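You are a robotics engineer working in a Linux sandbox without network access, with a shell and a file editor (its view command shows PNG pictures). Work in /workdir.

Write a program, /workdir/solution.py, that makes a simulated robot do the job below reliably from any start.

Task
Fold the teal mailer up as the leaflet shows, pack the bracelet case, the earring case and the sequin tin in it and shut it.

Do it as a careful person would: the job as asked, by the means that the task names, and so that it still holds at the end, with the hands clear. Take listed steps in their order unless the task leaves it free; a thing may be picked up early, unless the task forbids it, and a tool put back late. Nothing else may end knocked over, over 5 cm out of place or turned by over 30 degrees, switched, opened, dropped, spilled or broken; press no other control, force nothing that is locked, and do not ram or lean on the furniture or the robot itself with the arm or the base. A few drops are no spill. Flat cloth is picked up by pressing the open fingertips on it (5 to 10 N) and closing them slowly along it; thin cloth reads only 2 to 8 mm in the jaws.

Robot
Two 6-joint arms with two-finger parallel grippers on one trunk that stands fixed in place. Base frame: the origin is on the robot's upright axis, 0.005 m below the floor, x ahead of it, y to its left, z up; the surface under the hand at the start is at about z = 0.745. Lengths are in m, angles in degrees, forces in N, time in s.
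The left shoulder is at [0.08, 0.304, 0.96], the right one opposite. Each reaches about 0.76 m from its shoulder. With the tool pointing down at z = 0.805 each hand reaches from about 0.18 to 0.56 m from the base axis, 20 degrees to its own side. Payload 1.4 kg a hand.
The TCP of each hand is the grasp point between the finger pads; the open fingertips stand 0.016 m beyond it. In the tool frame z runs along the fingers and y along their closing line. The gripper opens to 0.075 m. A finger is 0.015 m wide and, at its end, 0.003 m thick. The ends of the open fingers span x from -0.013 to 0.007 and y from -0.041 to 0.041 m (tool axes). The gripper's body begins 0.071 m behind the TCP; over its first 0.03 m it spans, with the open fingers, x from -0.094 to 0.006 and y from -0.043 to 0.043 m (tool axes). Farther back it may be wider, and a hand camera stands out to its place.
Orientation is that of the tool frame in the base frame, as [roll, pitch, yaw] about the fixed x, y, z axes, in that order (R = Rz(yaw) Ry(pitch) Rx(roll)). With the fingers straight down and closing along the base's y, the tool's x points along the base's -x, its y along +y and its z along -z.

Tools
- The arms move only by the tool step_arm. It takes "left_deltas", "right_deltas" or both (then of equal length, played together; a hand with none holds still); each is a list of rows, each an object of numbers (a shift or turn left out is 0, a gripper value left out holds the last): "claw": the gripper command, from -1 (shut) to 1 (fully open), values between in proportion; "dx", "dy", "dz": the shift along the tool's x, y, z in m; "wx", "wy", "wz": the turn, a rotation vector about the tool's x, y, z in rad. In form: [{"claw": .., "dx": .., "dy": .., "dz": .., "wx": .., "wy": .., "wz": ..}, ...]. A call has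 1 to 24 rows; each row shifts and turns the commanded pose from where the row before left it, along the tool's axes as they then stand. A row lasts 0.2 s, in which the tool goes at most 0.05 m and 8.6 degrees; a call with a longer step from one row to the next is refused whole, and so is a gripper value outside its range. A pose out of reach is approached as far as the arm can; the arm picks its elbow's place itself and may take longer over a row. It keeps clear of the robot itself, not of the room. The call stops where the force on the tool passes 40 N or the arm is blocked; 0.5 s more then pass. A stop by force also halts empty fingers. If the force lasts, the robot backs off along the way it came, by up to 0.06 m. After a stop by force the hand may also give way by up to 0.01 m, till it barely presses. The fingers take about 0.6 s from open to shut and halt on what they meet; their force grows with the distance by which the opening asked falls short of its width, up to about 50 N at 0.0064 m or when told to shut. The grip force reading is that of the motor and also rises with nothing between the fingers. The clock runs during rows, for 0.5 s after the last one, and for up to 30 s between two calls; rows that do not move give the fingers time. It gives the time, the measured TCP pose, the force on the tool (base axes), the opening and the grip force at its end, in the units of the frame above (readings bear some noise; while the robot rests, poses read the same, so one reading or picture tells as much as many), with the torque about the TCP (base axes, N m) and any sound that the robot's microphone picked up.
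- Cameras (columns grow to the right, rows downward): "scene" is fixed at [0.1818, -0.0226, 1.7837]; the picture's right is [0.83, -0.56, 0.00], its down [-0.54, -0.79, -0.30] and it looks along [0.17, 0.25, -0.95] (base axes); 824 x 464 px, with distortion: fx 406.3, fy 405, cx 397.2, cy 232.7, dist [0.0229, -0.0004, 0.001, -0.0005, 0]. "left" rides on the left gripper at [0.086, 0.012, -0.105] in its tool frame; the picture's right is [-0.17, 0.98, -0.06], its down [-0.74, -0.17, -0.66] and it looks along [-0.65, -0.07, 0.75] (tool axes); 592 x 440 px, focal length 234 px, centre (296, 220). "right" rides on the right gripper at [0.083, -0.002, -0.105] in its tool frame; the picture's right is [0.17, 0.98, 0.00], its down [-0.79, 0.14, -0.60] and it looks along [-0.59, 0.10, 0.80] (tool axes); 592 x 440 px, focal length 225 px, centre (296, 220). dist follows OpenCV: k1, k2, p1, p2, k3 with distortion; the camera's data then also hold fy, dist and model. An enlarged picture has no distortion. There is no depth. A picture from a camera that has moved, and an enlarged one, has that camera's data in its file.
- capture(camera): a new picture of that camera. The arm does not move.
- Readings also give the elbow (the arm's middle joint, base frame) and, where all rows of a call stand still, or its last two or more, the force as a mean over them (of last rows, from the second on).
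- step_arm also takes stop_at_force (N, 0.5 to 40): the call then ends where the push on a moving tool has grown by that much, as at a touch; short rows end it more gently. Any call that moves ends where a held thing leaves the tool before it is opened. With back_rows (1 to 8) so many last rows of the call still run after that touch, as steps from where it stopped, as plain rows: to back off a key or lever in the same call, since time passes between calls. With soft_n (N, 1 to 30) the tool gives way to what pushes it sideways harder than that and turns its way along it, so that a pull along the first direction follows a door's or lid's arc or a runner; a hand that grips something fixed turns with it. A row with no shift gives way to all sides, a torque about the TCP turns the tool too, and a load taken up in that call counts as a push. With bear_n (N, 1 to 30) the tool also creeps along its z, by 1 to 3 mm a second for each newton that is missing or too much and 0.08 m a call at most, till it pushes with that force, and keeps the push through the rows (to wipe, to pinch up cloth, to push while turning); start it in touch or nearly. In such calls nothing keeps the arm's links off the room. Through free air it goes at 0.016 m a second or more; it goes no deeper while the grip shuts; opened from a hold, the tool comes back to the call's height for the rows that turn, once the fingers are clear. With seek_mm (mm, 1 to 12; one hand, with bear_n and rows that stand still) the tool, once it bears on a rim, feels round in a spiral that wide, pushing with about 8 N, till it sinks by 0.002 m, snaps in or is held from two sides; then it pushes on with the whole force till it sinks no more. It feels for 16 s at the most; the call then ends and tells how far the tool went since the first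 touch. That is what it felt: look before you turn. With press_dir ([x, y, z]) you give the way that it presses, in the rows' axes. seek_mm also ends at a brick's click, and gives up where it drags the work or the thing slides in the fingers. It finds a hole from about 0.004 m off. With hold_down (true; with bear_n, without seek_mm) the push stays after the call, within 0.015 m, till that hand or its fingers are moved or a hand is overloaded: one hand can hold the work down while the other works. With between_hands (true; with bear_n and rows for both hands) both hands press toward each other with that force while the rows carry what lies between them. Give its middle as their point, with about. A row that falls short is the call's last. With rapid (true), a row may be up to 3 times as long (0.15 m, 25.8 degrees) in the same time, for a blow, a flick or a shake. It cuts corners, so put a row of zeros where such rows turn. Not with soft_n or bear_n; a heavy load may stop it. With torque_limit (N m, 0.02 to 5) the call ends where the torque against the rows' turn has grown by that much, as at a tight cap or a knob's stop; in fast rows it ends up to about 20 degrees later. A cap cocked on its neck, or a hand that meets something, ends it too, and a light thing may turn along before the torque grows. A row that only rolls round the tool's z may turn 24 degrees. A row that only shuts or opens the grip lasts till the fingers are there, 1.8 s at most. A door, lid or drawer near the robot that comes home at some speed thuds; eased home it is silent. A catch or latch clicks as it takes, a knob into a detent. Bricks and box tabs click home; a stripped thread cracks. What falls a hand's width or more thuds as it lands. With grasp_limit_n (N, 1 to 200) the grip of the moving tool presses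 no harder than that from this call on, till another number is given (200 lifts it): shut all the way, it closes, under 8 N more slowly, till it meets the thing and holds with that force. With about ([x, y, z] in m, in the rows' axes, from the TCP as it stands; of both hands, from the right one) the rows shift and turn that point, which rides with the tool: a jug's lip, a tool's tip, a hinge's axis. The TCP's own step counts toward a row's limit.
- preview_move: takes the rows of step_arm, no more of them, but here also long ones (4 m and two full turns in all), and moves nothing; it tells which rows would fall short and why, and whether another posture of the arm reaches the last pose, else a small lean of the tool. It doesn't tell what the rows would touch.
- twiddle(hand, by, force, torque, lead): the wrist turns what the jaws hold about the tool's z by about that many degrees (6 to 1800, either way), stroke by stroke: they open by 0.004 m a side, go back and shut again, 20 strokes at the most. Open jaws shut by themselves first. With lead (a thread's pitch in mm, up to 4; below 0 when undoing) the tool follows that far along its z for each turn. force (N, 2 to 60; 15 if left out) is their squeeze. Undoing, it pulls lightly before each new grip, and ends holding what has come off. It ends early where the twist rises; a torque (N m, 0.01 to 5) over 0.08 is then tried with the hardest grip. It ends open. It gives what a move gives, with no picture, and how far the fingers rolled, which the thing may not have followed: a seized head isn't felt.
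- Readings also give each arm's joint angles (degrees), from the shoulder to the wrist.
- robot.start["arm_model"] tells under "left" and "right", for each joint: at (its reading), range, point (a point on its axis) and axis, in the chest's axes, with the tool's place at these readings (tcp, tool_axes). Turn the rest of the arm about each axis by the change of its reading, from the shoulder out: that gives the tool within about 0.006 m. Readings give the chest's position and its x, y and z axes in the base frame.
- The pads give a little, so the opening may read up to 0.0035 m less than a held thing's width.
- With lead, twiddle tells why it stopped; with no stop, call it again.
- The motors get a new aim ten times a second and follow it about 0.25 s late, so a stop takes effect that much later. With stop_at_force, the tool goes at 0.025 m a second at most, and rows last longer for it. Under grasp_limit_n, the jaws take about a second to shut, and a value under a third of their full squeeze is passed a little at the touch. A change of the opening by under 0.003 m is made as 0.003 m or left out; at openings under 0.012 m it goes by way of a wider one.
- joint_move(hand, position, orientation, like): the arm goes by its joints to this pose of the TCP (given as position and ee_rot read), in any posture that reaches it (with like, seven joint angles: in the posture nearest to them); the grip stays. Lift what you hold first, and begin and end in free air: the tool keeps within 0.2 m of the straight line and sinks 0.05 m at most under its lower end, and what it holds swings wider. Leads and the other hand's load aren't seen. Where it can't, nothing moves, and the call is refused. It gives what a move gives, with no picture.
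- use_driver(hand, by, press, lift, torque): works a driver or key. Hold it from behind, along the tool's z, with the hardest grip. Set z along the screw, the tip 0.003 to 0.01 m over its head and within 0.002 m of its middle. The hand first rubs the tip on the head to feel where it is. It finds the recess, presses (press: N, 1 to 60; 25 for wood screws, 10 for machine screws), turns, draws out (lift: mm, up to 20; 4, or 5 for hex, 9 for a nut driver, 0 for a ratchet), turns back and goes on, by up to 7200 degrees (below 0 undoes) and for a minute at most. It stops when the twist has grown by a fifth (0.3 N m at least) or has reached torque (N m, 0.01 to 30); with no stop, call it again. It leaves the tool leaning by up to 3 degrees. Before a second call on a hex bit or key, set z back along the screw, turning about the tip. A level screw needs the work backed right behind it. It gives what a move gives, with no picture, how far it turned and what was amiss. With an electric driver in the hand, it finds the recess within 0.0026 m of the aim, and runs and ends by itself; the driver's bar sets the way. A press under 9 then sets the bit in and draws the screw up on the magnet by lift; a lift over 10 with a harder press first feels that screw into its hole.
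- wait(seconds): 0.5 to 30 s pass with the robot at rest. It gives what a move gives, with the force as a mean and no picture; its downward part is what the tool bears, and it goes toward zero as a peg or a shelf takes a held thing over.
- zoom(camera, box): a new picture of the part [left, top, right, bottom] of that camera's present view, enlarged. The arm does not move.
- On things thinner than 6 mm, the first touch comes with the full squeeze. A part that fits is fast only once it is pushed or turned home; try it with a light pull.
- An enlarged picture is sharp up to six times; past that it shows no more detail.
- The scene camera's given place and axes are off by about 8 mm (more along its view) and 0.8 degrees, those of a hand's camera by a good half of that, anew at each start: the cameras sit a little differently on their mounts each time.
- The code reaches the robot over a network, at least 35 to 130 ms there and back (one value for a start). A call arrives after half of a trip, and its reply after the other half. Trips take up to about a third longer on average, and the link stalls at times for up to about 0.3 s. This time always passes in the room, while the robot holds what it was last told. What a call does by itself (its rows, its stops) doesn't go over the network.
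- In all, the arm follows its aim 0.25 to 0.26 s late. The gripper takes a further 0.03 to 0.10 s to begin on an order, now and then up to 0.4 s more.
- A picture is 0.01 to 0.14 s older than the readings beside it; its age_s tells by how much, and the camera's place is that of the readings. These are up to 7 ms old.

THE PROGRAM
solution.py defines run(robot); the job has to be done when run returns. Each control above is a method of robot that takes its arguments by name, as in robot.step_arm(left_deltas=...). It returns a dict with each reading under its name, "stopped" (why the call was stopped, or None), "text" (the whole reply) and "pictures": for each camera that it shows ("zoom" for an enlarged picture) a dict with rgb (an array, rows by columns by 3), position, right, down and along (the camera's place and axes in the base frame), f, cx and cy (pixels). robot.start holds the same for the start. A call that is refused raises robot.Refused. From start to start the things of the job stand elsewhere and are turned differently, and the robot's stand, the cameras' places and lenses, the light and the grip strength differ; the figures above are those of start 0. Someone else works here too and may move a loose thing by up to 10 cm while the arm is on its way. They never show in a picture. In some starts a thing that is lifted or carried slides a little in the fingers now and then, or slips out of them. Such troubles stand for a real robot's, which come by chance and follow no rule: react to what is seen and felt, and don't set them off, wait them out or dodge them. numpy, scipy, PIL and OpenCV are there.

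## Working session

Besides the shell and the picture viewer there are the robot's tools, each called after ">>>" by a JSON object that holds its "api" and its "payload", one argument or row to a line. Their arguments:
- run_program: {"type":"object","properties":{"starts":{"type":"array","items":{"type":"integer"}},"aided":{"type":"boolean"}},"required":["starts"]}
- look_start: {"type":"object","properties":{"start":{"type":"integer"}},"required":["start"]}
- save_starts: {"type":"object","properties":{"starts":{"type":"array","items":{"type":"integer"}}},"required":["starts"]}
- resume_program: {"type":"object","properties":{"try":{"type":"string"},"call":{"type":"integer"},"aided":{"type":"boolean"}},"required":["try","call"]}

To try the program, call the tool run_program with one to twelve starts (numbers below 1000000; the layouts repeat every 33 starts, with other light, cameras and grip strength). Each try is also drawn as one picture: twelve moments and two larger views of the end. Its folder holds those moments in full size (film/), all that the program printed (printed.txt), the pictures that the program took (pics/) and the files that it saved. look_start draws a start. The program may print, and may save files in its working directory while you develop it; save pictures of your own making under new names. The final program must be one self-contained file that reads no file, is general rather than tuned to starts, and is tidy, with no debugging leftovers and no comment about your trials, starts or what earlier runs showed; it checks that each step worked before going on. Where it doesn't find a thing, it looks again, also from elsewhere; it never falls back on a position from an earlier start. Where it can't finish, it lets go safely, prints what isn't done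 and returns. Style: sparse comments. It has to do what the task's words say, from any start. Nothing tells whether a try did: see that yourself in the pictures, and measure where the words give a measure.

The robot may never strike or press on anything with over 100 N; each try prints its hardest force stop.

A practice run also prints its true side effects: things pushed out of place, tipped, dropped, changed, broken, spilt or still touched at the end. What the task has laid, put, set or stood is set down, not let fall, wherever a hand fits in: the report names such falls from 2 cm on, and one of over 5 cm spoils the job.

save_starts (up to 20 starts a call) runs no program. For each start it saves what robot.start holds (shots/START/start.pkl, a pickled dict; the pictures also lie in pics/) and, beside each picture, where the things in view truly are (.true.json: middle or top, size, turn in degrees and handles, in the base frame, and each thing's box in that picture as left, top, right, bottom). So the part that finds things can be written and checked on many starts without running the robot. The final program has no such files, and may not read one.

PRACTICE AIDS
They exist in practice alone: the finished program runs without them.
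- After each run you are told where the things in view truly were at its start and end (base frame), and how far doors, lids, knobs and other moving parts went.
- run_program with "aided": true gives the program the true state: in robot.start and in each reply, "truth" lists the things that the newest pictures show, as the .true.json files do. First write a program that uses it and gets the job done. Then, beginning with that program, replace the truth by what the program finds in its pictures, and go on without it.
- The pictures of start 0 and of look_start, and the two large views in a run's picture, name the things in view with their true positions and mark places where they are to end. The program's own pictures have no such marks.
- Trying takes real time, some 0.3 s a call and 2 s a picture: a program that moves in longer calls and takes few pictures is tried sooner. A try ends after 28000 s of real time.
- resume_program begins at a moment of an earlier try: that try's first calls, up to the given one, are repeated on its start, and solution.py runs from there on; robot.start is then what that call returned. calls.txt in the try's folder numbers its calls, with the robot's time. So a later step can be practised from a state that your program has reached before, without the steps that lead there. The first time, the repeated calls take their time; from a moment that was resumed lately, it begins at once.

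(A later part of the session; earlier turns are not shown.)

```bash
cd /workdir && cat src/b_model.py src/d_plan.py
```

```text
# ------------------------------------------------------------------ mailer
# Its axes: u to its right, v toward the lid, z up; the origin lies in the middle of the floor's card.

HALF_CARD = 1.3


def mirrored(half):
    return half + [(-u, v) for u, v in reversed(half)]


def cut_panels():
    """Each panel of the blank: its parent, its hinge's place and outward way, and its outline in mm."""
    panels = {
        "floor": (None, 0, X, mirrored([(98.2, -61.5), (98.2, 61.5)])),
        "front": ("floor", 61.5, -Y, mirrored([(4, -114.8), (9, -119.5), (10.3, -124.5), (95.3, -124.5),
                                               (95.3, -61.5)])),
        "back": ("floor", 61.5, Y, mirrored([(95.3, 61.5), (95.3, 124.5)])),
        "lid": ("back", 124.5, Y, mirrored([(87.3, 124.5), (87.3, 243.9)])),
        "tuck": ("lid", 243.9, Y, mirrored([(82.5, 243.9), (82.5, 276), (81.3, 284), (77, 291.5),
                                            (69, 297.7), (59, 300)])),
    }
    ear = [(95.3, 65), (149, 65), (153, 69), (153, 107), (128.5, 120.5), (95.3, 122.5)]
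    wing = [(87.3, 127), (96, 128.5), (105, 133), (113, 139), (123, 149.5), (141, 177.5), (141, 218),
            (87.3, 236.5)]
    for side, sign in (("left", -1), ("right", 1)):
        for name, parent, place, outline in (
                ("front ear", "front", 95.3, [(u, -v) for u, v in reversed(ear)]),
                ("back ear", "back", 95.3, ear),
                ("wing", "lid", 87.3, wing),
                ("outer", "floor", 98.2, [(98.2, -62.8), (161.2, -62.8), (161.2, 62.8), (98.2, 62.8)]),
                ("top", side + " outer", 161.2, [(161.2, -59), (168, -59), (168, 59), (161.2, 59)]),
                ("inner", side + " top", 168, [(168, -58.7), (230, -56), (230, 56), (168, 58.7)])):
            panels[f"{side} {name}"] = (parent, place, sign * X, [(sign * u, v) for u, v in outline][::sign])
    return panels


PANELS = cut_panels()
NAMES = list(PANELS)
HINGES = NAMES[1:]
OUTLINES = [np.pad(np.array(outline, float), ((0, 0), (0, 1))) for *_, outline in PANELS.values()]


def draw_blank():
    """A map of the flat blank that gives each panel's index, at two cells a mm."""
    cells = np.full((1280, 1280), -1, np.int16)
    for index, outline in enumerate(OUTLINES):
        cv2.fillPoly(cells, [np.int32(2 * outline[:, :2] + 640.5)], index)
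    return cells


BLANK = draw_blank()


def panel_at(points):
    cells = np.clip(2 * points[..., :2] + 640.5, 0, 1279).astype(int)
    return BLANK[cells[..., 1], cells[..., 0]]


def trace_edges(spacing=5):
    """Points along the panels' outlines, their outward directions and their panels."""
    points, outward, owners = [], [], []
    for index, outline in enumerate(OUTLINES):
        for a, b in zip(outline, np.roll(outline, -1, 0)):
            count = int(length(b - a) / spacing)
            points += [a + (b - a) * (i + 0.5) / count for i in range(count)]
            outward += [np.cross(unit(b - a), Z)] * count
            owners += [index] * count
    return np.array(points), np.array(outward), np.array(owners)


def lineage(name):
    return [name] + lineage(PANELS[name][0]) if name else []


EDGE, EDGE_OUT, EDGE_PANEL = trace_edges()
EDGE_NEIGHBOUR = panel_at(EDGE + EDGE_OUT)
HANGS_ON = np.array([[hinge in lineage(name) for hinge in HINGES] for name in NAMES])
SKIN = np.vstack([(EDGE - EDGE_OUT)[::4], np.mgrid[-220:221:20, -115:300:20, :1].reshape(3, -1).T])
SKIN = SKIN[panel_at(SKIN) >= 0]


def fold(angles):
    """The pose of each panel in the mailer's axes for these hinge angles."""
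    poses = {}
    for name, (parent, place, outward, _) in PANELS.items():
        hinge = about(place * outward, turn(np.cross(outward, Z), angles.get(name, 0.0)))
        poses[name] = poses[parent] @ hinge if parent else np.eye(4)
    return np.array(list(poses.values()))


def each(matrices, vectors):
    return (matrices[:, :3, :3] @ vectors[..., None])[..., 0]


def skin(angles):
    """Points all over the folded card."""
    poses = fold(angles)[panel_at(SKIN)]
    return each(poses, SKIN) + poses[:, :3, 3]


def cast(panels, origin, rays):
    """How far each ray goes till it meets a panel."""
    starts = each(panels.swapaxes(1, 2), origin - panels[:, :3, 3])[:, None]
    ways = rays @ panels[:, :3, :3]
    distance = -starts[..., 2] / (ways[..., 2] + 1e-9)
    met = panel_at(starts + distance[..., None] * ways) == np.arange(len(panels))[:, None]
    return np.where(met & (distance > 0), distance, np.inf).min(0)


# ---------------------------------------------------------------- watching

TABLE = 745
HOME = (410, 110, -90)
FLAT = np.r_[15, 15, 3, np.full(len(HINGES), 0.01)]
DRIFT = np.r_[8, 8, 3, np.full(len(HINGES), 4.0)]


class Watcher(Body):
    """What the robot knows of the mailer, the things and the room.

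    Work on one side of the mailer is described in axes in which that side is the right one.
    """

    def __init__(self, robot):
        super().__init__(robot)
        self.scene = robot.start["pictures"]["scene"]
        self.greys = {name: grey_of(picture) for name, picture in robot.start["pictures"].items()}
        self.scene_error = np.eye(4)
        self.box, self.board, self.room = level(*HOME, TABLE), None, None
        self.angles, self.doubt, self.drift = dict.fromkeys(HINGES, 0.0), FLAT.copy(), DRIFT.copy()
        self.things, self.side, self.right_limit = {}, "right", -300

    @property
    def mirror(self):
        return np.diag([SIGN[self.side], 1.0, 1, 1])

    @property
    def axes(self):
        return self.box @ self.mirror

    def part(self, name):
        return name if name in PANELS else f"{self.side} {name.replace('_', ' ')}"

    def angle(self, name):
        return self.angles[self.part(name)]

    def spot(self, name, u, v, outside=0.0, **angles):
        """Where a point of the blank, so far off its outer face, gets to with these hinge angles."""
        poses = fold(self.angles | {self.part(hinge): angle for hinge, angle in angles.items()})
        return carry(self.mirror @ poses[NAMES.index(self.part(name))] @ self.mirror, [u, v, -outside])

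    def expect(self, doubt, **angles):
        for name, angle in angles.items():
            self.angles[self.part(name)] = angle
            self.doubt[3 + HINGES.index(self.part(name))] = doubt

    def fix(self, **angles):
        """Note creases that can no longer move."""
        self.expect(0.1, **angles)
        self.drift[[3 + HINGES.index(self.part(name)) for name in angles]] = 0.1

    def robot_balls(self, margin):
        return np.vstack([MOUNTS] + [np.c_[arm.balls(arm.q, self.opening(arm)), RADII + margin]
                                     for arm in self.arms.values()])

    def hand_view(self, arm, doubt=(0.5, 0.15)):
        picture = self.robot.capture(camera=arm.name)["pictures"][arm.name]
        return View(picture, arm.tip() @ arm.eye, doubt, self.greys[arm.name], self.robot_balls(2))

    def scene_view(self, points=None, doubt=(2, 0.15)):
        """A picture from the scene camera, enlarged round the points if any are given."""
        if points is None:
            picture = self.robot.capture(camera="scene")["pictures"]["scene"]
        else:
            pixels = project(self.scene, carry(invert(self.scene_error @ camera_pose(self.scene)), points))
            size = np.array(self.scene["rgb"].shape[1::-1])
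            box = np.r_[np.clip(pixels.min(0) - 25, 0, size - 80), np.clip(pixels.max(0) + 25, 80, size)]
            picture = self.robot.zoom(camera="scene", box=box.astype(int).tolist())["pictures"]["zoom"]
        return View(picture, self.scene_error @ camera_pose(picture), doubt, self.greys["scene"],
                    self.robot_balls(4 + doubt[0]))

    def look(self, *arms, unsure=(), around=0):
        """Find the mailer's pose and folds anew, trusting the first hand's camera the most.

        For hinges that may stand at any angle, the hands first get out of the scene camera's way.
        """
        views = [self.hand_view(arm, doubt) for arm, doubt in zip(arms, [(0.5, 0.15), (1.5, 0.4)])]
        if unsure:
            self.stand_clear(*arms)
        area = carry(self.box, skin(self.angles))[:, None] + around * COMPASS[::3]
        views.append(self.scene_view(area.reshape(-1, 3)))
        fit = self.explain(views, unsure, 90 if around else 40)
        if fit.share < 0.3:
            raise Trouble("the mailer is not where it was")
        self.box, self.angles, self.doubt = fit.box, fit.angles, fit.doubt
        return fit

    def explain(self, views, unsure, span):
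        doubt = np.hypot(self.doubt, self.drift)
        best = Fit(views, self.box, self.angles, doubt)
        rough = find_mailer(views[-1], self.box, self.angles, place_of(self.box)[2] + np.arange(-span, span + 1, 5))
        if rough is not None and np.any(apart(rough, best.box) > [8, 5]):
            best = max(best, Fit(views, rough, self.angles, doubt), key=lambda fit: fit.score)
        for hinge in map(self.part, unsure):
            doubt[3 + HINGES.index(hinge)] = 10
            others = [angle for angle in range(-15, 111, 25) if abs(angle - best.angles[hinge]) > 10]
            rivals = [Fit(views, best.box, best.angles | {hinge: angle}, doubt) for angle in others]
            best = max(best, *rivals, key=lambda fit: fit.score - abs(fit.angles[hinge] - self.angles[hinge]) / 10)
        return best


# ---------------------------------------------------------------- planning

HAND = slice(2 * len(FINGER) + len(PALM))
LINKS = slice(HAND.stop, None)
HAUL, NEVER = 4, 1e4
STARTED = 20
STRIDES = 0.2 * length(np.moveaxis(np.indices((3, 3, 3)) - 1, 0, -1) * [0.5, 1, 1])


def lack(room, wanted):
    return np.maximum(wanted - room, 0) ** 2


def clearance(tree, points, radii=0):
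    return np.minimum(tree.query(points, distance_upper_bound=100)[0], 100) - radii


def spacing(balls, others):
    """The free room round each ball of one arm up to the other arm."""
    return (length(balls[..., None, :] - others[..., None, :, :]) - RADII).min(-1) - RADII


class Planner(Watcher):
    """Free ways for the arms, and places for the mailer at which they can work on it."""

    def __init__(self, robot):
        super().__init__(robot)
        self.chance = np.random.default_rng(0)

    def path(self, arm):
        return Path(arm, self.axes)

    def hazard(self, arm, postures, card, bulk):
        other = self.other(arm)
        balls = arm.balls(postures, max(arm.gap, 40))
        radii = RADII + bulk * (RADII == RADII[0])
        room = np.min([clearance(card, balls, radii), clearance(self.room.obstacles, balls, radii),
                       balls[..., 2] - radii - self.box[2, 3], balls[..., 1] - radii - self.right_limit + 100,
                       spacing(balls, other.balls(other.goal, other.gap))], 0)
        return lack(room, 32).max(-1) + 10 * lack(arm.ease(arm.tip(postures)), 3)

    def travel(self, arm, pose, gap=None, bulk=0):
        """Take the hand to a pose in the base frame, round whatever is in the way."""
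        end = arm.solve(pose)
        card = cKDTree(carry(self.box, skin(self.angles)))
        route = np.linspace(arm.goal, end, 4)
        lifted = [[arm.goal, *(arm.inverse(moved(stop, z=lift)) for stop in (arm.tip(arm.goal), pose)), end]
                  for lift in (40, 80, 130)]
        routes = np.array([route, *lifted])
        for spread in (25, 20, 15, 10, 6, 4, 0):
            routes[:, 1:3] = np.clip(routes[:, 1:3], *arm.limits.T)
            postures = np.linspace(routes[:, :-1], routes[:, 1:], 7, axis=2).reshape(len(routes), -1, 6)
            steps = length(np.diff(arm.balls(postures, OPEN), axis=1)).max(-1)
            hazard = self.hazard(arm, postures, card, bulk)
            route = routes[np.argmin((steps * (20 + hazard[:, 1:] + hazard[:, :-1])).sum(1))]
            if hazard[0].max() <= hazard[0, [0, -1]].max() + 1 and spread == 25:
                break
            scatter = self.chance.normal(size=(40, 4, 6)) * self.chance.random((40, 4, 1)) * [[0], [1], [1], [0]]
            routes = np.array([route, *(route + spread * scatter)])
        self.play(Path(arm).swing(route[1]).swing(route[2], gap).swing(end))

    def rest(self, arm):
        point = np.array([290, 560 if arm is self.left else max(self.right_limit, -450), self.box[2, 3] + 235])
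        return frame(attitude(arm.bearing(point) + 180), point)

    def park(self, arm):
        if apart(arm.tip(arm.goal), self.rest(arm))[0] > 20:
            self.travel(arm, self.rest(arm))

    def stand_clear(self, *first):
        for arm in dict.fromkeys([*first, self.left, self.right]):
            self.park(arm)

    def crowding(self, boxes):
        """What speaks against the mailer lying at these poses."""
        close = lack(clearance(self.room.obstacles, carry(boxes, skin(self.angles)[::2])), 20).sum(-1) / 25
        return close + lack(self.room.depth(carry(boxes, OUTLINES[0])), 5).max(-1) / 60

    def strain(self, plan, boxes):
        """How near to its limits a plan takes the arms, with the mailer at these poses."""
        eases = [arm.ease(boxes[..., None, :, :] @ poses).min(-1) for arm, poses in plan.items()]
        return sum(lack(ease, 5) / 2 + lack(ease, 18) / 120 + 5 * lack(ease, -1) for ease in eases)

    def risk(self, plan, boxes):
        """How near a plan takes the arms to the table's edge, the room, the mailer and each other."""
        card, total, bodies = cKDTree(skin(self.angles)), 0, []
        for arm, poses in plan.items():
            tips = boxes[:, None] @ poses
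            balls = arm.balls(arm.inverse(tips), 40)
            links = (balls[:, :, LINKS] - boxes[:, None, None, :3, 3]) @ boxes[:, None, :3, :3]
            total += (lack(self.room.depth(tips[..., :3, 3]), 55) * (poses[:, 2, 3] < 3)).max(1) / 15
            total += lack(clearance(self.room.obstacles, balls, RADII), 15).max((1, 2)) / 8
            total += lack(clearance(card, links, RADII[LINKS]), 6).max((1, 2)) / 12
            bodies.append(balls)
        if len(bodies) == 2:
            worker, holder = bodies[0], bodies[1][:, :1]
            total += lack(np.minimum(spacing(worker, holder), spacing(holder, worker))[..., LINKS], 15).max((1, 2)) / 12
        return total

    def grips(self):
        """The ways to move the mailer, each with its plan, its cost, and whether it can turn it."""
        grips = []
        if self.angles["back"] < 40:
            ways = product(self.arms.values(), (-130, 0, 130), range(0, 360, 45))
            grips += [(partial(self.drag, arm, pose), {arm: np.array([pose, backed(pose, 50)])}, 3, False)
                      for arm, u, camera in ways for pose in [frame(attitude(camera), (u, 0, 2))]]
        if self.angles["front"] >= STARTED:
            ways = product(self.arms.values(), (-40, 40), (0, 180), (0, -12, 12, -24, 24))
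            grips += [(partial(self.tow, arm, way), {arm: self.front_keys(*way)}, abs(way[2]) / 12, True)
                      for arm, *way in ways]
        return grips

    def haulage(self, yaw):
        """Places for the mailer, the cost of getting to each, and a function that gives the first move there."""
        here, grips = place_of(self.box), self.grips()
        yaw = here[2] + wrap(yaw - here[2])
        spans = [at + step * np.arange(min((low - at) // step, -1), max((high - at) // step, 1) + 1) for at, step, low, high
                 in zip(here, (16, 36, 9), (290, -100, yaw - 70), (540, 440, yaw + 70))]
        places = np.stack(np.meshgrid(*spans, indexing="ij"), -1)
        boxes = level(*np.moveaxis(places, -1, 0), self.box[2, 3])
        strain = np.array([extra + self.strain(plan, boxes) + NEVER * (not turns) * (places[..., 2] != here[2])
                           for _, plan, extra, turns in grips])
        toll = (strain + self.crowding(boxes)) / 6 + np.maximum(strain - 12, 0)
        held, free = np.full(strain.shape, NEVER), NEVER * np.any(places != here, -1)
        for _ in range(36):
            held = np.minimum(grey_erosion(held, structure=-STRIDES[None]) + toll, free + strain + HAUL)
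            free = np.minimum(free, held.min(0))

        def first_move(goal):
            route = [np.unravel_index(length(places - goal).argmin(), free.shape)]
            grip = held.argmin(0)[route[0]]
            costs = np.pad(held[grip], 1, constant_values=np.inf)
            while held[grip][route[-1]] < (free + strain[grip] + HAUL)[route[-1]]:
                near = costs[tuple(slice(i, i + 3) for i in route[-1])] + STRIDES + NEVER * (STRIDES == 0)
                route.append(tuple(np.add(route[-1], np.unravel_index(near.argmin(), near.shape)) - 1))
            if free[route[-1]] > 0:
                return first_move(places[route[-1]])
            return partial(grips[grip][0], np.array([boxes[node] for node in route[::-1]]))

        return places[free > 0], free[free > 0], first_move

    def rate(self, plan, variants, home, places, fares=0):
        """The best pair of a place and a variant: its cost, place, side and arguments."""
        boxes = level(*places.T, self.box[2, 3])
        askew = np.abs(wrap(places[:, 2] - home[2]))
        away = (length(places[:, :2] - home[:2]) / 200) ** 2 + (askew / 40) ** 2 + lack(-askew, -55) / 10
        cost = fares + away + self.crowding(boxes)
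        fair = np.argsort(cost)[:1500]
        choices = []
        for extra, self.side, *arguments in variants:
            poses = {arm: placed(self.mirror, np.array(keys)) for arm, keys in plan(*arguments).items()}
            total = extra + cost[fair] + self.strain(poses, boxes[fair])
            few = np.argsort(total)[:80]
            total = total[few] + self.risk(poses, boxes[fair[few]])
            choices.append((total.min(), places[fair[few[total.argmin()]]], self.side, arguments))
        return min(choices, key=lambda choice: choice[0])

    def station(self, plan, variants, home=HOME):
        """Choose among the variants of a step, first moving the mailer where that helps.

        A variant is its cost, its side and the plan's arguments. The plan gives each arm's key poses.
        """
        for moves in range(9):
            staying, _, side, arguments = self.rate(plan, variants, home, place_of(self.box)[None])
            cost = worth = staying - 2 - moves
            if worth > HAUL + 1 and moves < 8:
                *ways, first_move = self.haulage(home[2])
                cost, place, *_ = self.rate(plan, variants, home, *ways)
            self.report(staying, cost, [first_move(place)] if cost < worth else [], arguments)
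            if cost >= worth:
                self.side = side
                return arguments
            self.side = "right"
            first_move(place)()

    def report(self, *_):
        pass

    def approach(self, *aims):
        """Bring each hand to its pose and opening."""
        arms = [arm for arm, _, _ in aims]
        self.park(self.other(arms[0]))
        for arm, pose, gap in aims:
            self.travel(arm, placed(self.axes, pose), gap)
        self.confirm(*arms)

    def confirm(self, *arms):
        """See that the mailer still lies as it did."""
        before = self.box
        self.look(*arms)
        if np.any(apart(before, self.box) > [15, 8]):
            raise Trouble("the mailer has moved")

    def clamp(self, path, force):
        """Play a path, shut the jaws, and make sure that they hold card."""
        self.play(path.jaws(0), grasp_limit_n=force)
        if self.opening(path.arm) > 5:
            self.play(Path(path.arm).stay(5))
        if not 1 < self.opening(path.arm) < 8:
            raise Trouble("the jaws missed the card")

    def follow(self, arm, poses, **options):
        for pose in poses:
            self.steer(self.path(arm).line(pose, **{"rows": 2} | options), tries=1)

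    def press_on(self, arm, pose, force):
        self.play(self.path(arm).line(moved(pose, z=8), 10).line(pose, 3).stay().stay(4, force=-force * Z))

    def lift_off(self, arm, height=80):
        self.play(self.path(arm).unload().back(12, rows=2).shift(z=height))

    def drag(self, arm, pose, boxes, force=11):
        """Slide the flat blank under the open fingertips. They slip on it, and so have to go farther."""
        self.approach((arm, moved(pose, z=50), OPEN))
        self.press_on(arm, pose, force)
        farther = frame(origin=np.outer([0.15, 0.3, 0.45], (boxes[-1] - boxes[0])[:3, 3])) @ boxes[-1]
        route, path = [*boxes, *farther[arm.ease(farther @ pose) > 3]], Path(arm)
        for before, after in zip(route, route[1:]):
            path.line(after @ pose, 12, force=force * (0.5 * unit((after - before)[:3, 3]) - Z))
        self.play(path)
        self.play(Path(arm).line(arm.tip(), rows=3, force=-force * Z).shift(z=3, rows=3, relax=True).shift(z=60))
        self.box = boxes[-1]
        self.doubt[:3] = 15, 15, 8
        self.look(arm, around=40)

    @property
    def front_slope(self):
        """The angle at which the front wall is held. It would slide out of jaws that close much more askew."""
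        return min(self.angles["front"] + 32, 62) if self.angles["front"] < 62 else 90

    def on_front(self, u, camera, lean, angle=None):
        """The pose in which the jaws hold the front wall by its faces."""
        slope = self.front_slope
        reach = 41 if slope < 90 else 37
        point = turn(X, -(angle or slope)) @ [u, -reach, 0] - 61.5 * Y
        return frame(turn(X, 90 - slope) @ attitude(camera, lean), point)

    def over_front(self, *way):
        return backed(self.on_front(*way, self.angles["front"]), 50)

    def front_keys(self, *way):
        return np.array([self.on_front(*way), self.on_front(*way, self.angles["front"]), self.over_front(*way)])

    def around_front(self, *way):
        """The pose from which the jaws close on the front wall, and the room that it takes up between them."""
        wall, slope = self.angles["front"], self.front_slope
        slack = 22 * sin(slope - wall)
        return moved(self.on_front(*way, wall), 0, -sin(slope) * slack / 2, 1.5 - cos(slope) * slack / 2), slack

    def take_front(self, arm, *way):
        around, slack = self.around_front(*way)
        self.steer(self.path(arm).line(backed(around, 34), 12), within=1.5)
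        self.play(self.path(arm).line(around, 7))
        self.clamp(self.path(arm).stay(gap=slack + 3).line(self.on_front(*way), rows=5, gap=0), 30)

    def leave_front(self, arm, *way):
        path = self.path(arm).unload(2).line(self.around_front(*way)[0], rows=4, gap=32)
        self.play(path.stay().back(50), grasp_limit_n=200)

    def tow(self, arm, way, boxes):
        """Slide the mailer by its front wall."""
        self.approach((arm, self.over_front(*way), 32))
        self.take_front(arm, *way)
        held, path = moved(self.on_front(*way), z=1), Path(arm)
        for before, after in zip(boxes, boxes[1:]):
            path.line(after @ held, 12, rows=1 + int(apart(before, after)[1] / 4))
        try:
            self.steer(path)
        finally:
            self.box = level(*place_of(arm.tip() @ invert(held)), self.box[2, 3])
            self.doubt[:3] = 12, 12, 6
        self.leave_front(arm, *way)
        self.look(arm)
```

```bash
cd /workdir && sed -n 1,400p src/e_job.py
```

```text
# --------------------------------------------------------------------- job

SIDEWAYS = (380, 180, 5)
# Views of the blank for calibration: roll, lean ahead and aside, distance ahead, height.
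OUTLOOKS = [(-80, -10, 0, 0, 100), (-30, -30, 20, 40, 130), (0, 0, 0, -20, 85), (30, -25, -20, 80, 120),
            (80, -15, 0, 0, 100)]
# Poses and openings in which a hand holds the left outer wall down.
HOLDS = [(frame(attitude(180, -28), (-135, -14, 2)), 70), (frame(attitude(0, -5, -3), (-148, 26, 2)), 50),
         (frame(attitude(180, -25), (-146, 31, 2)), 38)]
FRONT_HOLDS = [(-52, 180, -18), (-52, 180, -30)]
# Each thing's place in the mailer, and the hand's camera side, tilt to the front and range of leans there.
SLOTS = {
    "bracelet case": (-27, 25, 0, 20, (12, 20)),
    "earring case": (53, 16, 0, 20, (-5, 24)),
    "sequin tin": (-24, -21, 270, 0, (20, 22)),
}
SPARE = 22
SWUNG, TUCKED = 112, 120


class Job(Planner):
    def __init__(self, robot):
        super().__init__(robot)
        self.surveyed, self.locked, self.packed = False, set(), set()
        self.packer = self.stance = self.board_home = None

    def survey(self):
        """Find the blank, then use its known outline to learn how the arms and cameras truly stand."""
        views = [self.scene_view(doubt=(10, 0.8))]
        try:
            self.box = self.find_blank(views[0])
        finally:
            self.map_room(views)
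        sightings = []
        for arm in (self.left, self.right):
            self.park(self.other(arm))
            aim = carry(self.box, [40 + 40 * arm.sign, 0, 0])
            for roll, ahead, aside, distance, height in OUTLOOKS:
                points = [(distance - short, 0, height) for short in range(0, 500, 20)]
                poses = frame(turn(Z, arm.bearing(aim)), aim) @ frame(attitude(180 + roll, ahead, aside), points)
                self.travel(arm, poses[np.argmax(np.minimum(arm.ease(poses), 3))], OPEN)
                fit = Fit([self.hand_view(arm, (10, 3))], self.box, self.angles, 1.5 * FLAT)
                if fit.matched > 60 and fit.share > 0.6:
                    sightings.append((arm, arm.q, invert(fit.box) @ fit.cameras[0]))
            views.append(self.scene_view(doubt=(10, 0.8)))
        self.park(self.right)
        views.append(self.scene_view(doubt=(10, 0.8)))
        if np.any(apart(self.box, self.find_blank(views[-1])) > [10, 3]):
            raise Trouble("the mailer has moved")
        self.calibrate(sightings)
        close = self.scene_view(carry(self.box, SKIN), (10, 0.8))
        fit = Fit([close], self.box, self.angles, FLAT)
        change = self.box @ invert(fit.box) @ fit.cameras[0] @ invert(close.pose)
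        self.scene_error = change @ self.scene_error
        for view in views:
            view.pose = change @ view.pose
        self.map_room(views)
        self.board_home, self.surveyed = self.board, True

    def find_blank(self, view):
        rough = find_mailer(view, self.box, self.angles, range(-180, 180, 4))
        if rough is None:
            raise Trouble("the mailer is not in sight")
        return Fit([view], rough, self.angles, FLAT).box

    def map_room(self, views):
        self.note_board(views)
        self.room = Room(views, self.box, self.board, self.things)
        self.right_limit = min([-300] + [pose[1, 3] - 130 for pose in self.things.values()])

    def note_board(self, views):
        for name in THINGS.keys() - self.packed:
            self.note_thing(name, views)
        board = find_board(views[-1], self.things, self.box[2, 3] + 4)
        self.board = board @ level(0, 0, 180 * (carry(invert(board), self.box[:3, 3])[1] < 0))
        if self.room:
            self.room.set_out(self.board, self.things)

    def calibrate(self, sightings):
        """Fit each joint's offset, each hand camera's seat and the blank's pose to the sightings."""
        if min(sum(arm is seer for seer, _, _ in sightings) for arm in self.arms.values()) < 3:
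            raise Trouble("the hand cameras do not see the mailer well enough")
        box, eyes = self.box, {arm: arm.eye for arm in self.arms.values()}
        doubt = np.r_[25, 25, 12, 3, ([0.85] * 4 + [2.3] * 2 + [3] * 3 + [0.3] * 3) * 2]

        def misfit(state):
            self.box = box @ level(*state[:2], state[3], state[2])
            for (arm, eye), own in zip(eyes.items(), state[4:].reshape(2, 12)):
                arm.offset, arm.eye = own[:6].copy(), eye @ nudge(own[6:])
            errors = [invert(arm.tip(q)) @ self.box @ camera @ invert(arm.eye) for arm, q, camera in sightings]
            return np.concatenate([np.r_[error[:3, 3] / 0.7, np.degrees(rotvec(error[:3, :3])) / 0.2]
                                   for error in errors] + [state / doubt])

        misfit(least_squares(misfit, 0 * doubt, x_scale=doubt, loss="soft_l1").x)

    def note_thing(self, name, views, support=BOARD):
        error, pose = min((find_thing(view, name, self.box[2, 3] - HALF_CARD + support) for view in views),
                          key=lambda found: found[0])
        if error < 4.5:
            self.things[name] = pose
        return error < 4.5

    def room_to_board(self, shift=0.0):
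        """How far the blank would be from the board's own place, after moving so far away from it."""
        card = carry(self.box, EDGE) + shift * self.board_home[:3, 1]
        return clearance(cKDTree(carry(self.board_home, BOARD_SKIN)), card).min()

    def board_shift(self):
        return carry(invert(self.board_home), self.board[:3, 3])[1]

    def free_blank(self):
        """Draw the blank clear of the board. A board that lies on it comes along, and is pushed back."""
        if self.room_to_board() < 8:
            shift = next(shift for shift in range(0, 600, 5) if self.room_to_board(shift) > 25)
            boxes = frame(origin=np.outer(np.linspace(0, shift, 4), self.board_home[:3, 1])) @ self.box
            min(self.grips(), key=lambda grip: self.strain(grip[1], boxes).max())[0](boxes)
        else:
            self.push_board_back()
        self.stand_clear()
        self.note_board([self.scene_view()])

    def push_board_back(self):
        def keys(camera, lean):
            return [invert(self.box) @ board @ frame(attitude(camera, 0, lean), (0, BOARD_HALF[1] + off, height))
                    for board, off, height in ((self.board, 30, 70), (self.board, 30, -1), (self.board_home, 10, -1))]

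        def plan(camera, lean, hold, _):
            return {self.right: keys(camera, lean), self.left: [hold, moved(hold, z=60)]}

        variants = [(abs(lean) / 5, "right", camera, lean, *hold)
                    for camera, lean, hold in product((90, -90), (0, -10, 10), HOLDS)]
        here = place_of(self.box)
        *_, self.side, (camera, lean, hold, gap) = self.rate(plan, variants, here, here[None])
        above, begin, end = self.box @ keys(camera, lean)
        self.approach((self.right, invert(self.box) @ above, OPEN), (self.left, moved(hold, z=60), gap))
        self.press_on(self.left, hold, 22)
        self.steer(Path(self.right).line(moved(begin, z=12), 12))
        self.steer(Path(self.right).line(begin, 3).stay(2, force=-Z).line(end, 5), tries=3)
        self.play(Path(self.right).unload().shift(*(10 * self.board_home[:3, 1]), rows=2).shift(z=70))
        self.lift_off(self.left, 50)
        self.look(self.left)

    def lift_flap(self, side, flap, places, roll, home=None):
        """Start a flat flap: press down inside its hinge and outside its edge, squeeze, and roll inward."""
        _, hinge, outward, outline = PANELS.get(flap) or PANELS["right " + flap]
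        self.side = side
        before = self.angle(flap)
        width = (max(np.array(outline) @ outward[:2]) - hinge) * cos(before)
        wide = min(width + 14, OPEN)

        def pose(camera, along, height, lean, gap=width + 6):
            point = (hinge - 7) * outward + along * np.cross(Z, outward) + height * Z
            return straddle(point, attitude(heading(outward) + camera, *(-lean * outward[:2])), gap, outward)

        def plan(arm, camera, along, roll):
            return {arm: [pose(camera, along, *key) for key in ((2, -4), (45, -4), (2, roll))]}

        variants = [(short / 2, side, arm, camera, along, roll - short)
                    for arm, camera, along, short in product(self.arms.values(), (90, -90), places, (0, 7, 14))]
        arm, camera, along, roll = self.station(plan, variants, home or place_of(self.box))
        pose = partial(pose, camera, along)
        self.approach((arm, pose(45, -4, wide), wide))
        self.steer(self.path(arm).line(pose(12, -4, wide), 10), within=1.5, tries=3)
        self.play(self.path(arm).line(pose(2, -4, wide), 3).stay().stay(4, force=-25 * Z))
        with suppress(Slipped):
            for lean in np.arange(-4, 2.5, 1.2):
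                self.play(self.path(arm).line(pose(2, lean, wide)).jaws(width - 2).stay(), grasp_limit_n=13)
                self.report_grip(arm, lean, width)
                if self.opening(arm) > width + 1.5:
                    break
                self.play(self.path(arm).jaws(wide))
            path = self.path(arm).line(pose(2, lean + 4), rows=8).line(pose(2, 8), rows=2)
            for lean in np.linspace(8, roll, 7)[1:]:
                path.line(pose(2, lean), 30)
            path.stay(2).line(pose(2, roll - 18), rows=3)
            self.play(path.line(pose(2, roll - 18, OPEN), rows=2, gap=OPEN, force=-8 * Z))
        self.play(self.path(arm).line(pose(10, 0, OPEN), rows=5, gap=OPEN, relax=True).shift(z=55), grasp_limit_n=200)
        self.expect(12, **{flap: max(before, 15)})
        self.look(arm)

    def on_wall(self, wall, u, angle, lean, tilt, reach):
        """A pose with the shut fingertips on the outside of the front or back wall."""
        way = PANELS[wall][2][1]
        outside = np.interp(angle, [100, 150], [4, 1.5]) + max(0, 10 * sin(67 - angle))
        point = self.spot(wall, u, way * (61.5 + np.interp(angle, [84, 110], [reach, 50])), outside, **{wall: angle})
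        return frame(turn(X, -way * lean) @ attitude(0, tilt), point)

    def crease(self, arm, wall, pose, goal=156):
        """Press a wall far down over the floor, and let it rise slowly so that it stays upright."""
        way = PANELS[wall][2][1]
        for count in range(14):
            _, v, z = carry(invert(self.box), arm.tip()[:3, 3])
            angle, force = heading([way * v - 61.5, z]), 14 + min(0.6 * count, 4)
            if count and angle > goal - 2:
                break
            self.play(self.path(arm).line(pose(np.clip(angle + 3, 143, goal)), rows=5,
                                          force=-force * (0.15 * way * Y + Z)))
        path = self.path(arm).line(pose(148), rows=5, force=(0, -way, -3))
        for angle in (135, 120, 108, 98, 90, 83, 76, 68):
            path.line(pose(angle), rows=3, relax=True)
        self.play(path.shift(0, 40 * way, 40))
        self.expect(8, **{wall: 88})
        self.expect(15, **{f"{side} {wall} ear": -25 for side in SIGN})

    def raise_back(self):
        """Swing the lid up by its tuck flap, so that the back wall stays half raised, then push the wall over."""
        def under_tuck(angle, radius=212):
            return frame(turn(X, -40) @ attitude(0, 15), turn(X, angle) @ [30, radius, 0] + 61.5 * Y)

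        def pose(angle):
            return self.on_wall("back", 30, angle, np.interp(angle, [88, 140], [40, 28]), 12, 62)

        def behind(angle):
            _, v, z = (turn(X, min(angle, 80) - 88) - np.eye(3)) @ [0, 48, 150]
            return moved(pose(84), 0, v + max(-52 - z, 0), max(z, -52))

        def plan(arm):
            keys = [under_tuck(9, 262), under_tuck(1), under_tuck(60), under_tuck(SWUNG)] * flat
            return {arm: [*keys, behind(50), pose(84), pose(156)], self.other(arm): [hold, moved(hold, z=70)]}

        flat, hold = int(self.angle("back") < 40), frame(turn(X, 48) @ attitude(0), (30, -40, 2))
        arm, = self.station(plan, [(0, side, arm) for side, arm in self.arms.items()], SIDEWAYS)
        holder = self.other(arm)
        start = heading(self.spot("lid", 0, 243.9)[1:] - [61.5, 0]) + 1
        first = under_tuck(max(start - 10, 9), 262) if flat else moved(behind(self.angle("back")), 0, 40, 25)
        self.approach((arm, first, NARROW), (holder, moved(hold, z=70), 8))
        self.press_on(holder, hold, 14)
        if flat:
            self.steer(self.path(arm).line(under_tuck(max(start - 3, 1), 255), 10), within=1, tries=3)
            self.steer(self.path(arm).line(under_tuck(max(start - 3, 1), 222), 5))
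            for angle in start + (SWUNG - start) * np.linspace(0, 1, 15)[1:] ** 1.5:
                self.follow(arm, [under_tuck(angle, np.interp(angle, [10, 60], [222, 212]))], step=12)
            path = self.path(arm)
            for angle in np.linspace(SWUNG, 42, 20):
                path.line(under_tuck(angle), relax=True)
            self.play(path)
            self.expect(10, back=52)
            self.look(arm)
        if self.angle("back") >= 40:
            self.steer(self.path(arm).line(behind(self.angle("back"))))
            self.follow(arm, map(behind, np.arange(self.angle("back"), 80, 10)[1:]))
            self.follow(arm, map(pose, np.linspace(84, 137, 7)), step=8)
            self.crease(arm, "back", pose)
            self.expect(10, lid=-8)
        self.lift_off(holder)
        self.look(holder, unsure=["back", "lid"])

    def raise_front(self):
        def pose(angle):
            return self.on_wall("front", -22, angle, np.interp(angle, [80, 140], [38, 30]), 5, 53)

        def plan(arm, hold, _):
            return {arm: [moved(pose(30), 0, -25, 40), moved(pose(30), y=-15), pose(90), pose(156)],
                    self.other(arm): [hold, moved(hold, z=60)]}

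        variants = [(0, side, arm, *hold) for side, arm, hold in product(SIGN, self.arms.values(), HOLDS[1:])]
        arm, hold, gap = self.station(plan, variants)
        holder = self.other(arm)
        self.approach((arm, moved(pose(self.angle("front")), 0, -25, 40), NARROW), (holder, moved(hold, z=60), gap))
        self.press_on(holder, hold, 22)
        begin = self.angle("front")
        self.steer(self.path(arm).line(moved(pose(begin), y=-15), 10), within=1, tries=3)
        self.follow(arm, map(pose, np.linspace(begin + 3, 137, int((137 - begin) / 9))))
        self.crease(arm, "front", pose)
        self.lift_off(holder, 50)
        self.look(arm, unsure=["front"])

    def fold_ear(self, side, end):
        """Turn an ear in, with the other hand holding the far outer wall down."""
        arm = self.arms[side]
        holder = self.other(arm)

        def entry(pose, skew):
            begin = self.angle(end + "_ear")
            return moved(pose(begin, 16), 50, 0, 80) if end == "back" else pose(begin, None, 60, skew)

        def plan(hold, _, pose, skew):
            keys = [pose(angle) for angle in np.linspace(self.angle(end + "_ear") + skew, 160, 6)]
            return {arm: [entry(pose, skew), *keys], holder: [hold, moved(hold, z=60)]}

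        variants = [(0, side, *hold, self.on_back_ear, 0) for hold in HOLDS[:2]]
        if end == "front":
            variants = [((skew + lean - 15) / 16, side, *hold, partial(self.on_front_ear, lean), skew)
                        for hold, lean, skew in product(HOLDS[:2], (15, 30), (0, 14, 28, 40))]
        hold, gap, pose, skew = self.station(plan, variants)
        self.approach((arm, entry(pose, skew), NARROW if end == "back" else 45), (holder, moved(hold, z=60), gap))
        self.press_on(holder, hold, 22)
        self.push_back_ear(arm) if end == "back" else self.turn_front_ear(arm, pose, skew)
        self.expect(12, **{end + "_ear": 84})
        self.lift_off(holder, 50)
        self.look(arm, unsure=[end + "_ear"])

    def on_back_ear(self, angle, outside=0):
        marks = [0, 30, 55, 78, 95, 115, 160]
        stance = [np.interp(angle, marks, values) for values in (
            [-90, -92, -95, -75, -40, -18, -5], [40, 40, 36, 27, 25, 25, 25], [-8, -16, -28, -36, -32, -25, -24])]
        wall = np.interp(angle, [0, 40], [self.angle("back"), 83])
        return frame(attitude(*stance), self.spot("back_ear", 140.3, 75.5, 6 + outside, back_ear=angle, back=wall))

    def push_back_ear(self, arm):
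        pose, begin = self.on_back_ear, self.angle("back_ear")
        self.steer(self.path(arm).line(pose(begin, 16), 12))
        self.follow(arm, map(pose, [*np.linspace(begin + 5, 158, int((158 - begin) / 15)), 158]))
        path = self.path(arm)
        for angle in (140, 125, 110, 98, 88, 78, 65):
            path.line(pose(angle), rows=2, relax=True)
        self.play(path.shift(40, -30, 80))

    def on_front_ear(self, lean, angle, wall=84, above=0, skew=0):
        wall = wall or self.angle("front")
        return frame(turn(X, 90 - wall) @ turn(Z, angle + skew) @ attitude(180, -lean),
                     self.spot("front_ear", 133.3, -96.5 - above, front_ear=angle, front=wall))

    def turn_front_ear(self, arm, pose, skew):
        begin = self.angle("front_ear")
        self.steer(self.path(arm).line(pose(begin, None, 35, skew)))
        self.steer(self.path(arm).line(pose(begin, None, 0, skew), 10))
        self.clamp(self.path(arm).stay(gap=16).line(pose(begin + skew, None), rows=4, gap=0), 15)
        for angles in np.split(np.linspace(begin + skew, 160, 19)[1:], 3):
            path = self.path(arm)
            for angle in angles:
                path.line(pose(angle))
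            self.steer(path, tries=1)
        path = self.path(arm)
        for angle in np.linspace(160, 90, 14):
            path.line(pose(angle, 85), relax=True)
        self.play(path.stay(3, gap=30))
        self.play(self.path(arm).line(pose(90, 85, 55)), grasp_limit_n=200)

    def on_inner(self, outer, inner, slope, reach, outside=0):
        """The pose in which the jaws hold the inner wall by its faces."""
        return frame(turn(Y, 90 - slope) @ self.stance,
                     self.spot("inner", 168 + reach, -14, outside, outer=outer, top=0, inner=inner))

    def astride(self, outer, bend, lean):
        """The pose and opening with one finger on the outer wall and one on the inner wall."""
        top = np.interp(bend, [80, 150, 165, 180], [45, 85, 85, 62])
        point = self.spot("inner", 212, -18, 1.5, outer=90, top=top, inner=bend - top)
        gap = (100.5 - point[0]) / cos(lean)
        pose = straddle(point, turn(Y, lean) @ self.stance, gap, X)
        return about(98.2 * X, turn(Y, 90 - outer)) @ pose, gap

    def fold_side(self, side):
        """Raise a side wall and roll its inner wall over the ears till the tabs click into the floor."""
        arm = self.arms[side]
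        holder = self.other(arm)

        def plan(way, tilt):
            self.stance = attitude(270, 0, -tilt)
            grip = self.on_inner(0, 20, 50, 46)
            return {arm: [self.on_ear(80), backed(grip, 60), grip, self.on_inner(97, 7, 104, 46), self.on_top(10, 106),
                          self.astride(45, 95, 7)[0], self.astride(90, 150, -6)[0]],
                    holder: self.front_keys(*way)}

        way, tilt = self.station(plan, [(abs(tilt - 20) / 12, side, way, tilt)
                                        for way, tilt in product(FRONT_HOLDS, (10, 20, 32))])
        self.stance = attitude(270, 0, -tilt)
        flat = self.angle("outer") < 30
        first = backed(self.on_ear(self.angle("back")) if flat else self.astride(45, 95, 7)[0], 60)
        self.approach((arm, first, 24), (holder, self.over_front(*way), 32))
        self.take_front(holder, *way)
        self.play(self.path(holder).stay(3, force=-16 * Z))
        if flat:
            self.square_back(arm)
            self.raise_side(arm)
            self.crease_top(arm)
        self.lock_side(arm, holder)

    def on_ear(self, wall):
        return frame(self.stance, self.spot("back_ear", 138, 98, back=wall))

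    def square_back(self, arm):
        """Pull the back wall upright by its ear, which has to fit under the side wall's top."""
        self.steer(self.path(arm).line(self.on_ear(self.angle("back")), 10))
        self.clamp(self.path(arm), 20)
        self.play(self.path(arm).line(self.on_ear(91), rows=6, force=(0, -1, -3)).stay(3))
        self.play(self.path(arm).unload().jaws(20).back(50), grasp_limit_n=200)
        self.expect(5, back=86)

    def on_top(self, outer, top, reach=2.5):
        return frame(turn(Y, 90 - outer - top) @ self.stance, self.spot("top", 161.2 + reach, -14, outer=outer, top=top))

    def raise_side(self, arm):
        inner = self.angle("inner") + self.angle("top")
        reach = np.interp(inner, [12, 28], [54, 42])
        slack = (62 - reach) * sin(50 - inner)
        around = self.on_inner(self.angle("outer"), inner, 50, reach, slack / 2 - 2)
        self.travel(arm, placed(self.axes, backed(around, 50)), 24)
        self.steer(self.path(arm).line(backed(around, 28), 12), within=1.5, tries=3)
        self.steer(self.path(arm).line(around, 7))
        self.clamp(self.path(arm).stay(gap=slack + 2).line(self.on_inner(8, 42, 50, reach), rows=5, gap=0), 20)
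        for outer in np.linspace(18, 97, 8):
            slope = np.interp(outer, [8, 40, 97], [50, 75, 104])
            self.follow(arm, [self.on_inner(outer, slope - outer, slope, reach)])
        path = self.path(arm)
        for outer in (85, 70, 55, 45):
            path.line(self.on_inner(outer, 15, outer + 15, reach), relax=True)
        self.play(path.stay(2, gap=28), grasp_limit_n=200)
```

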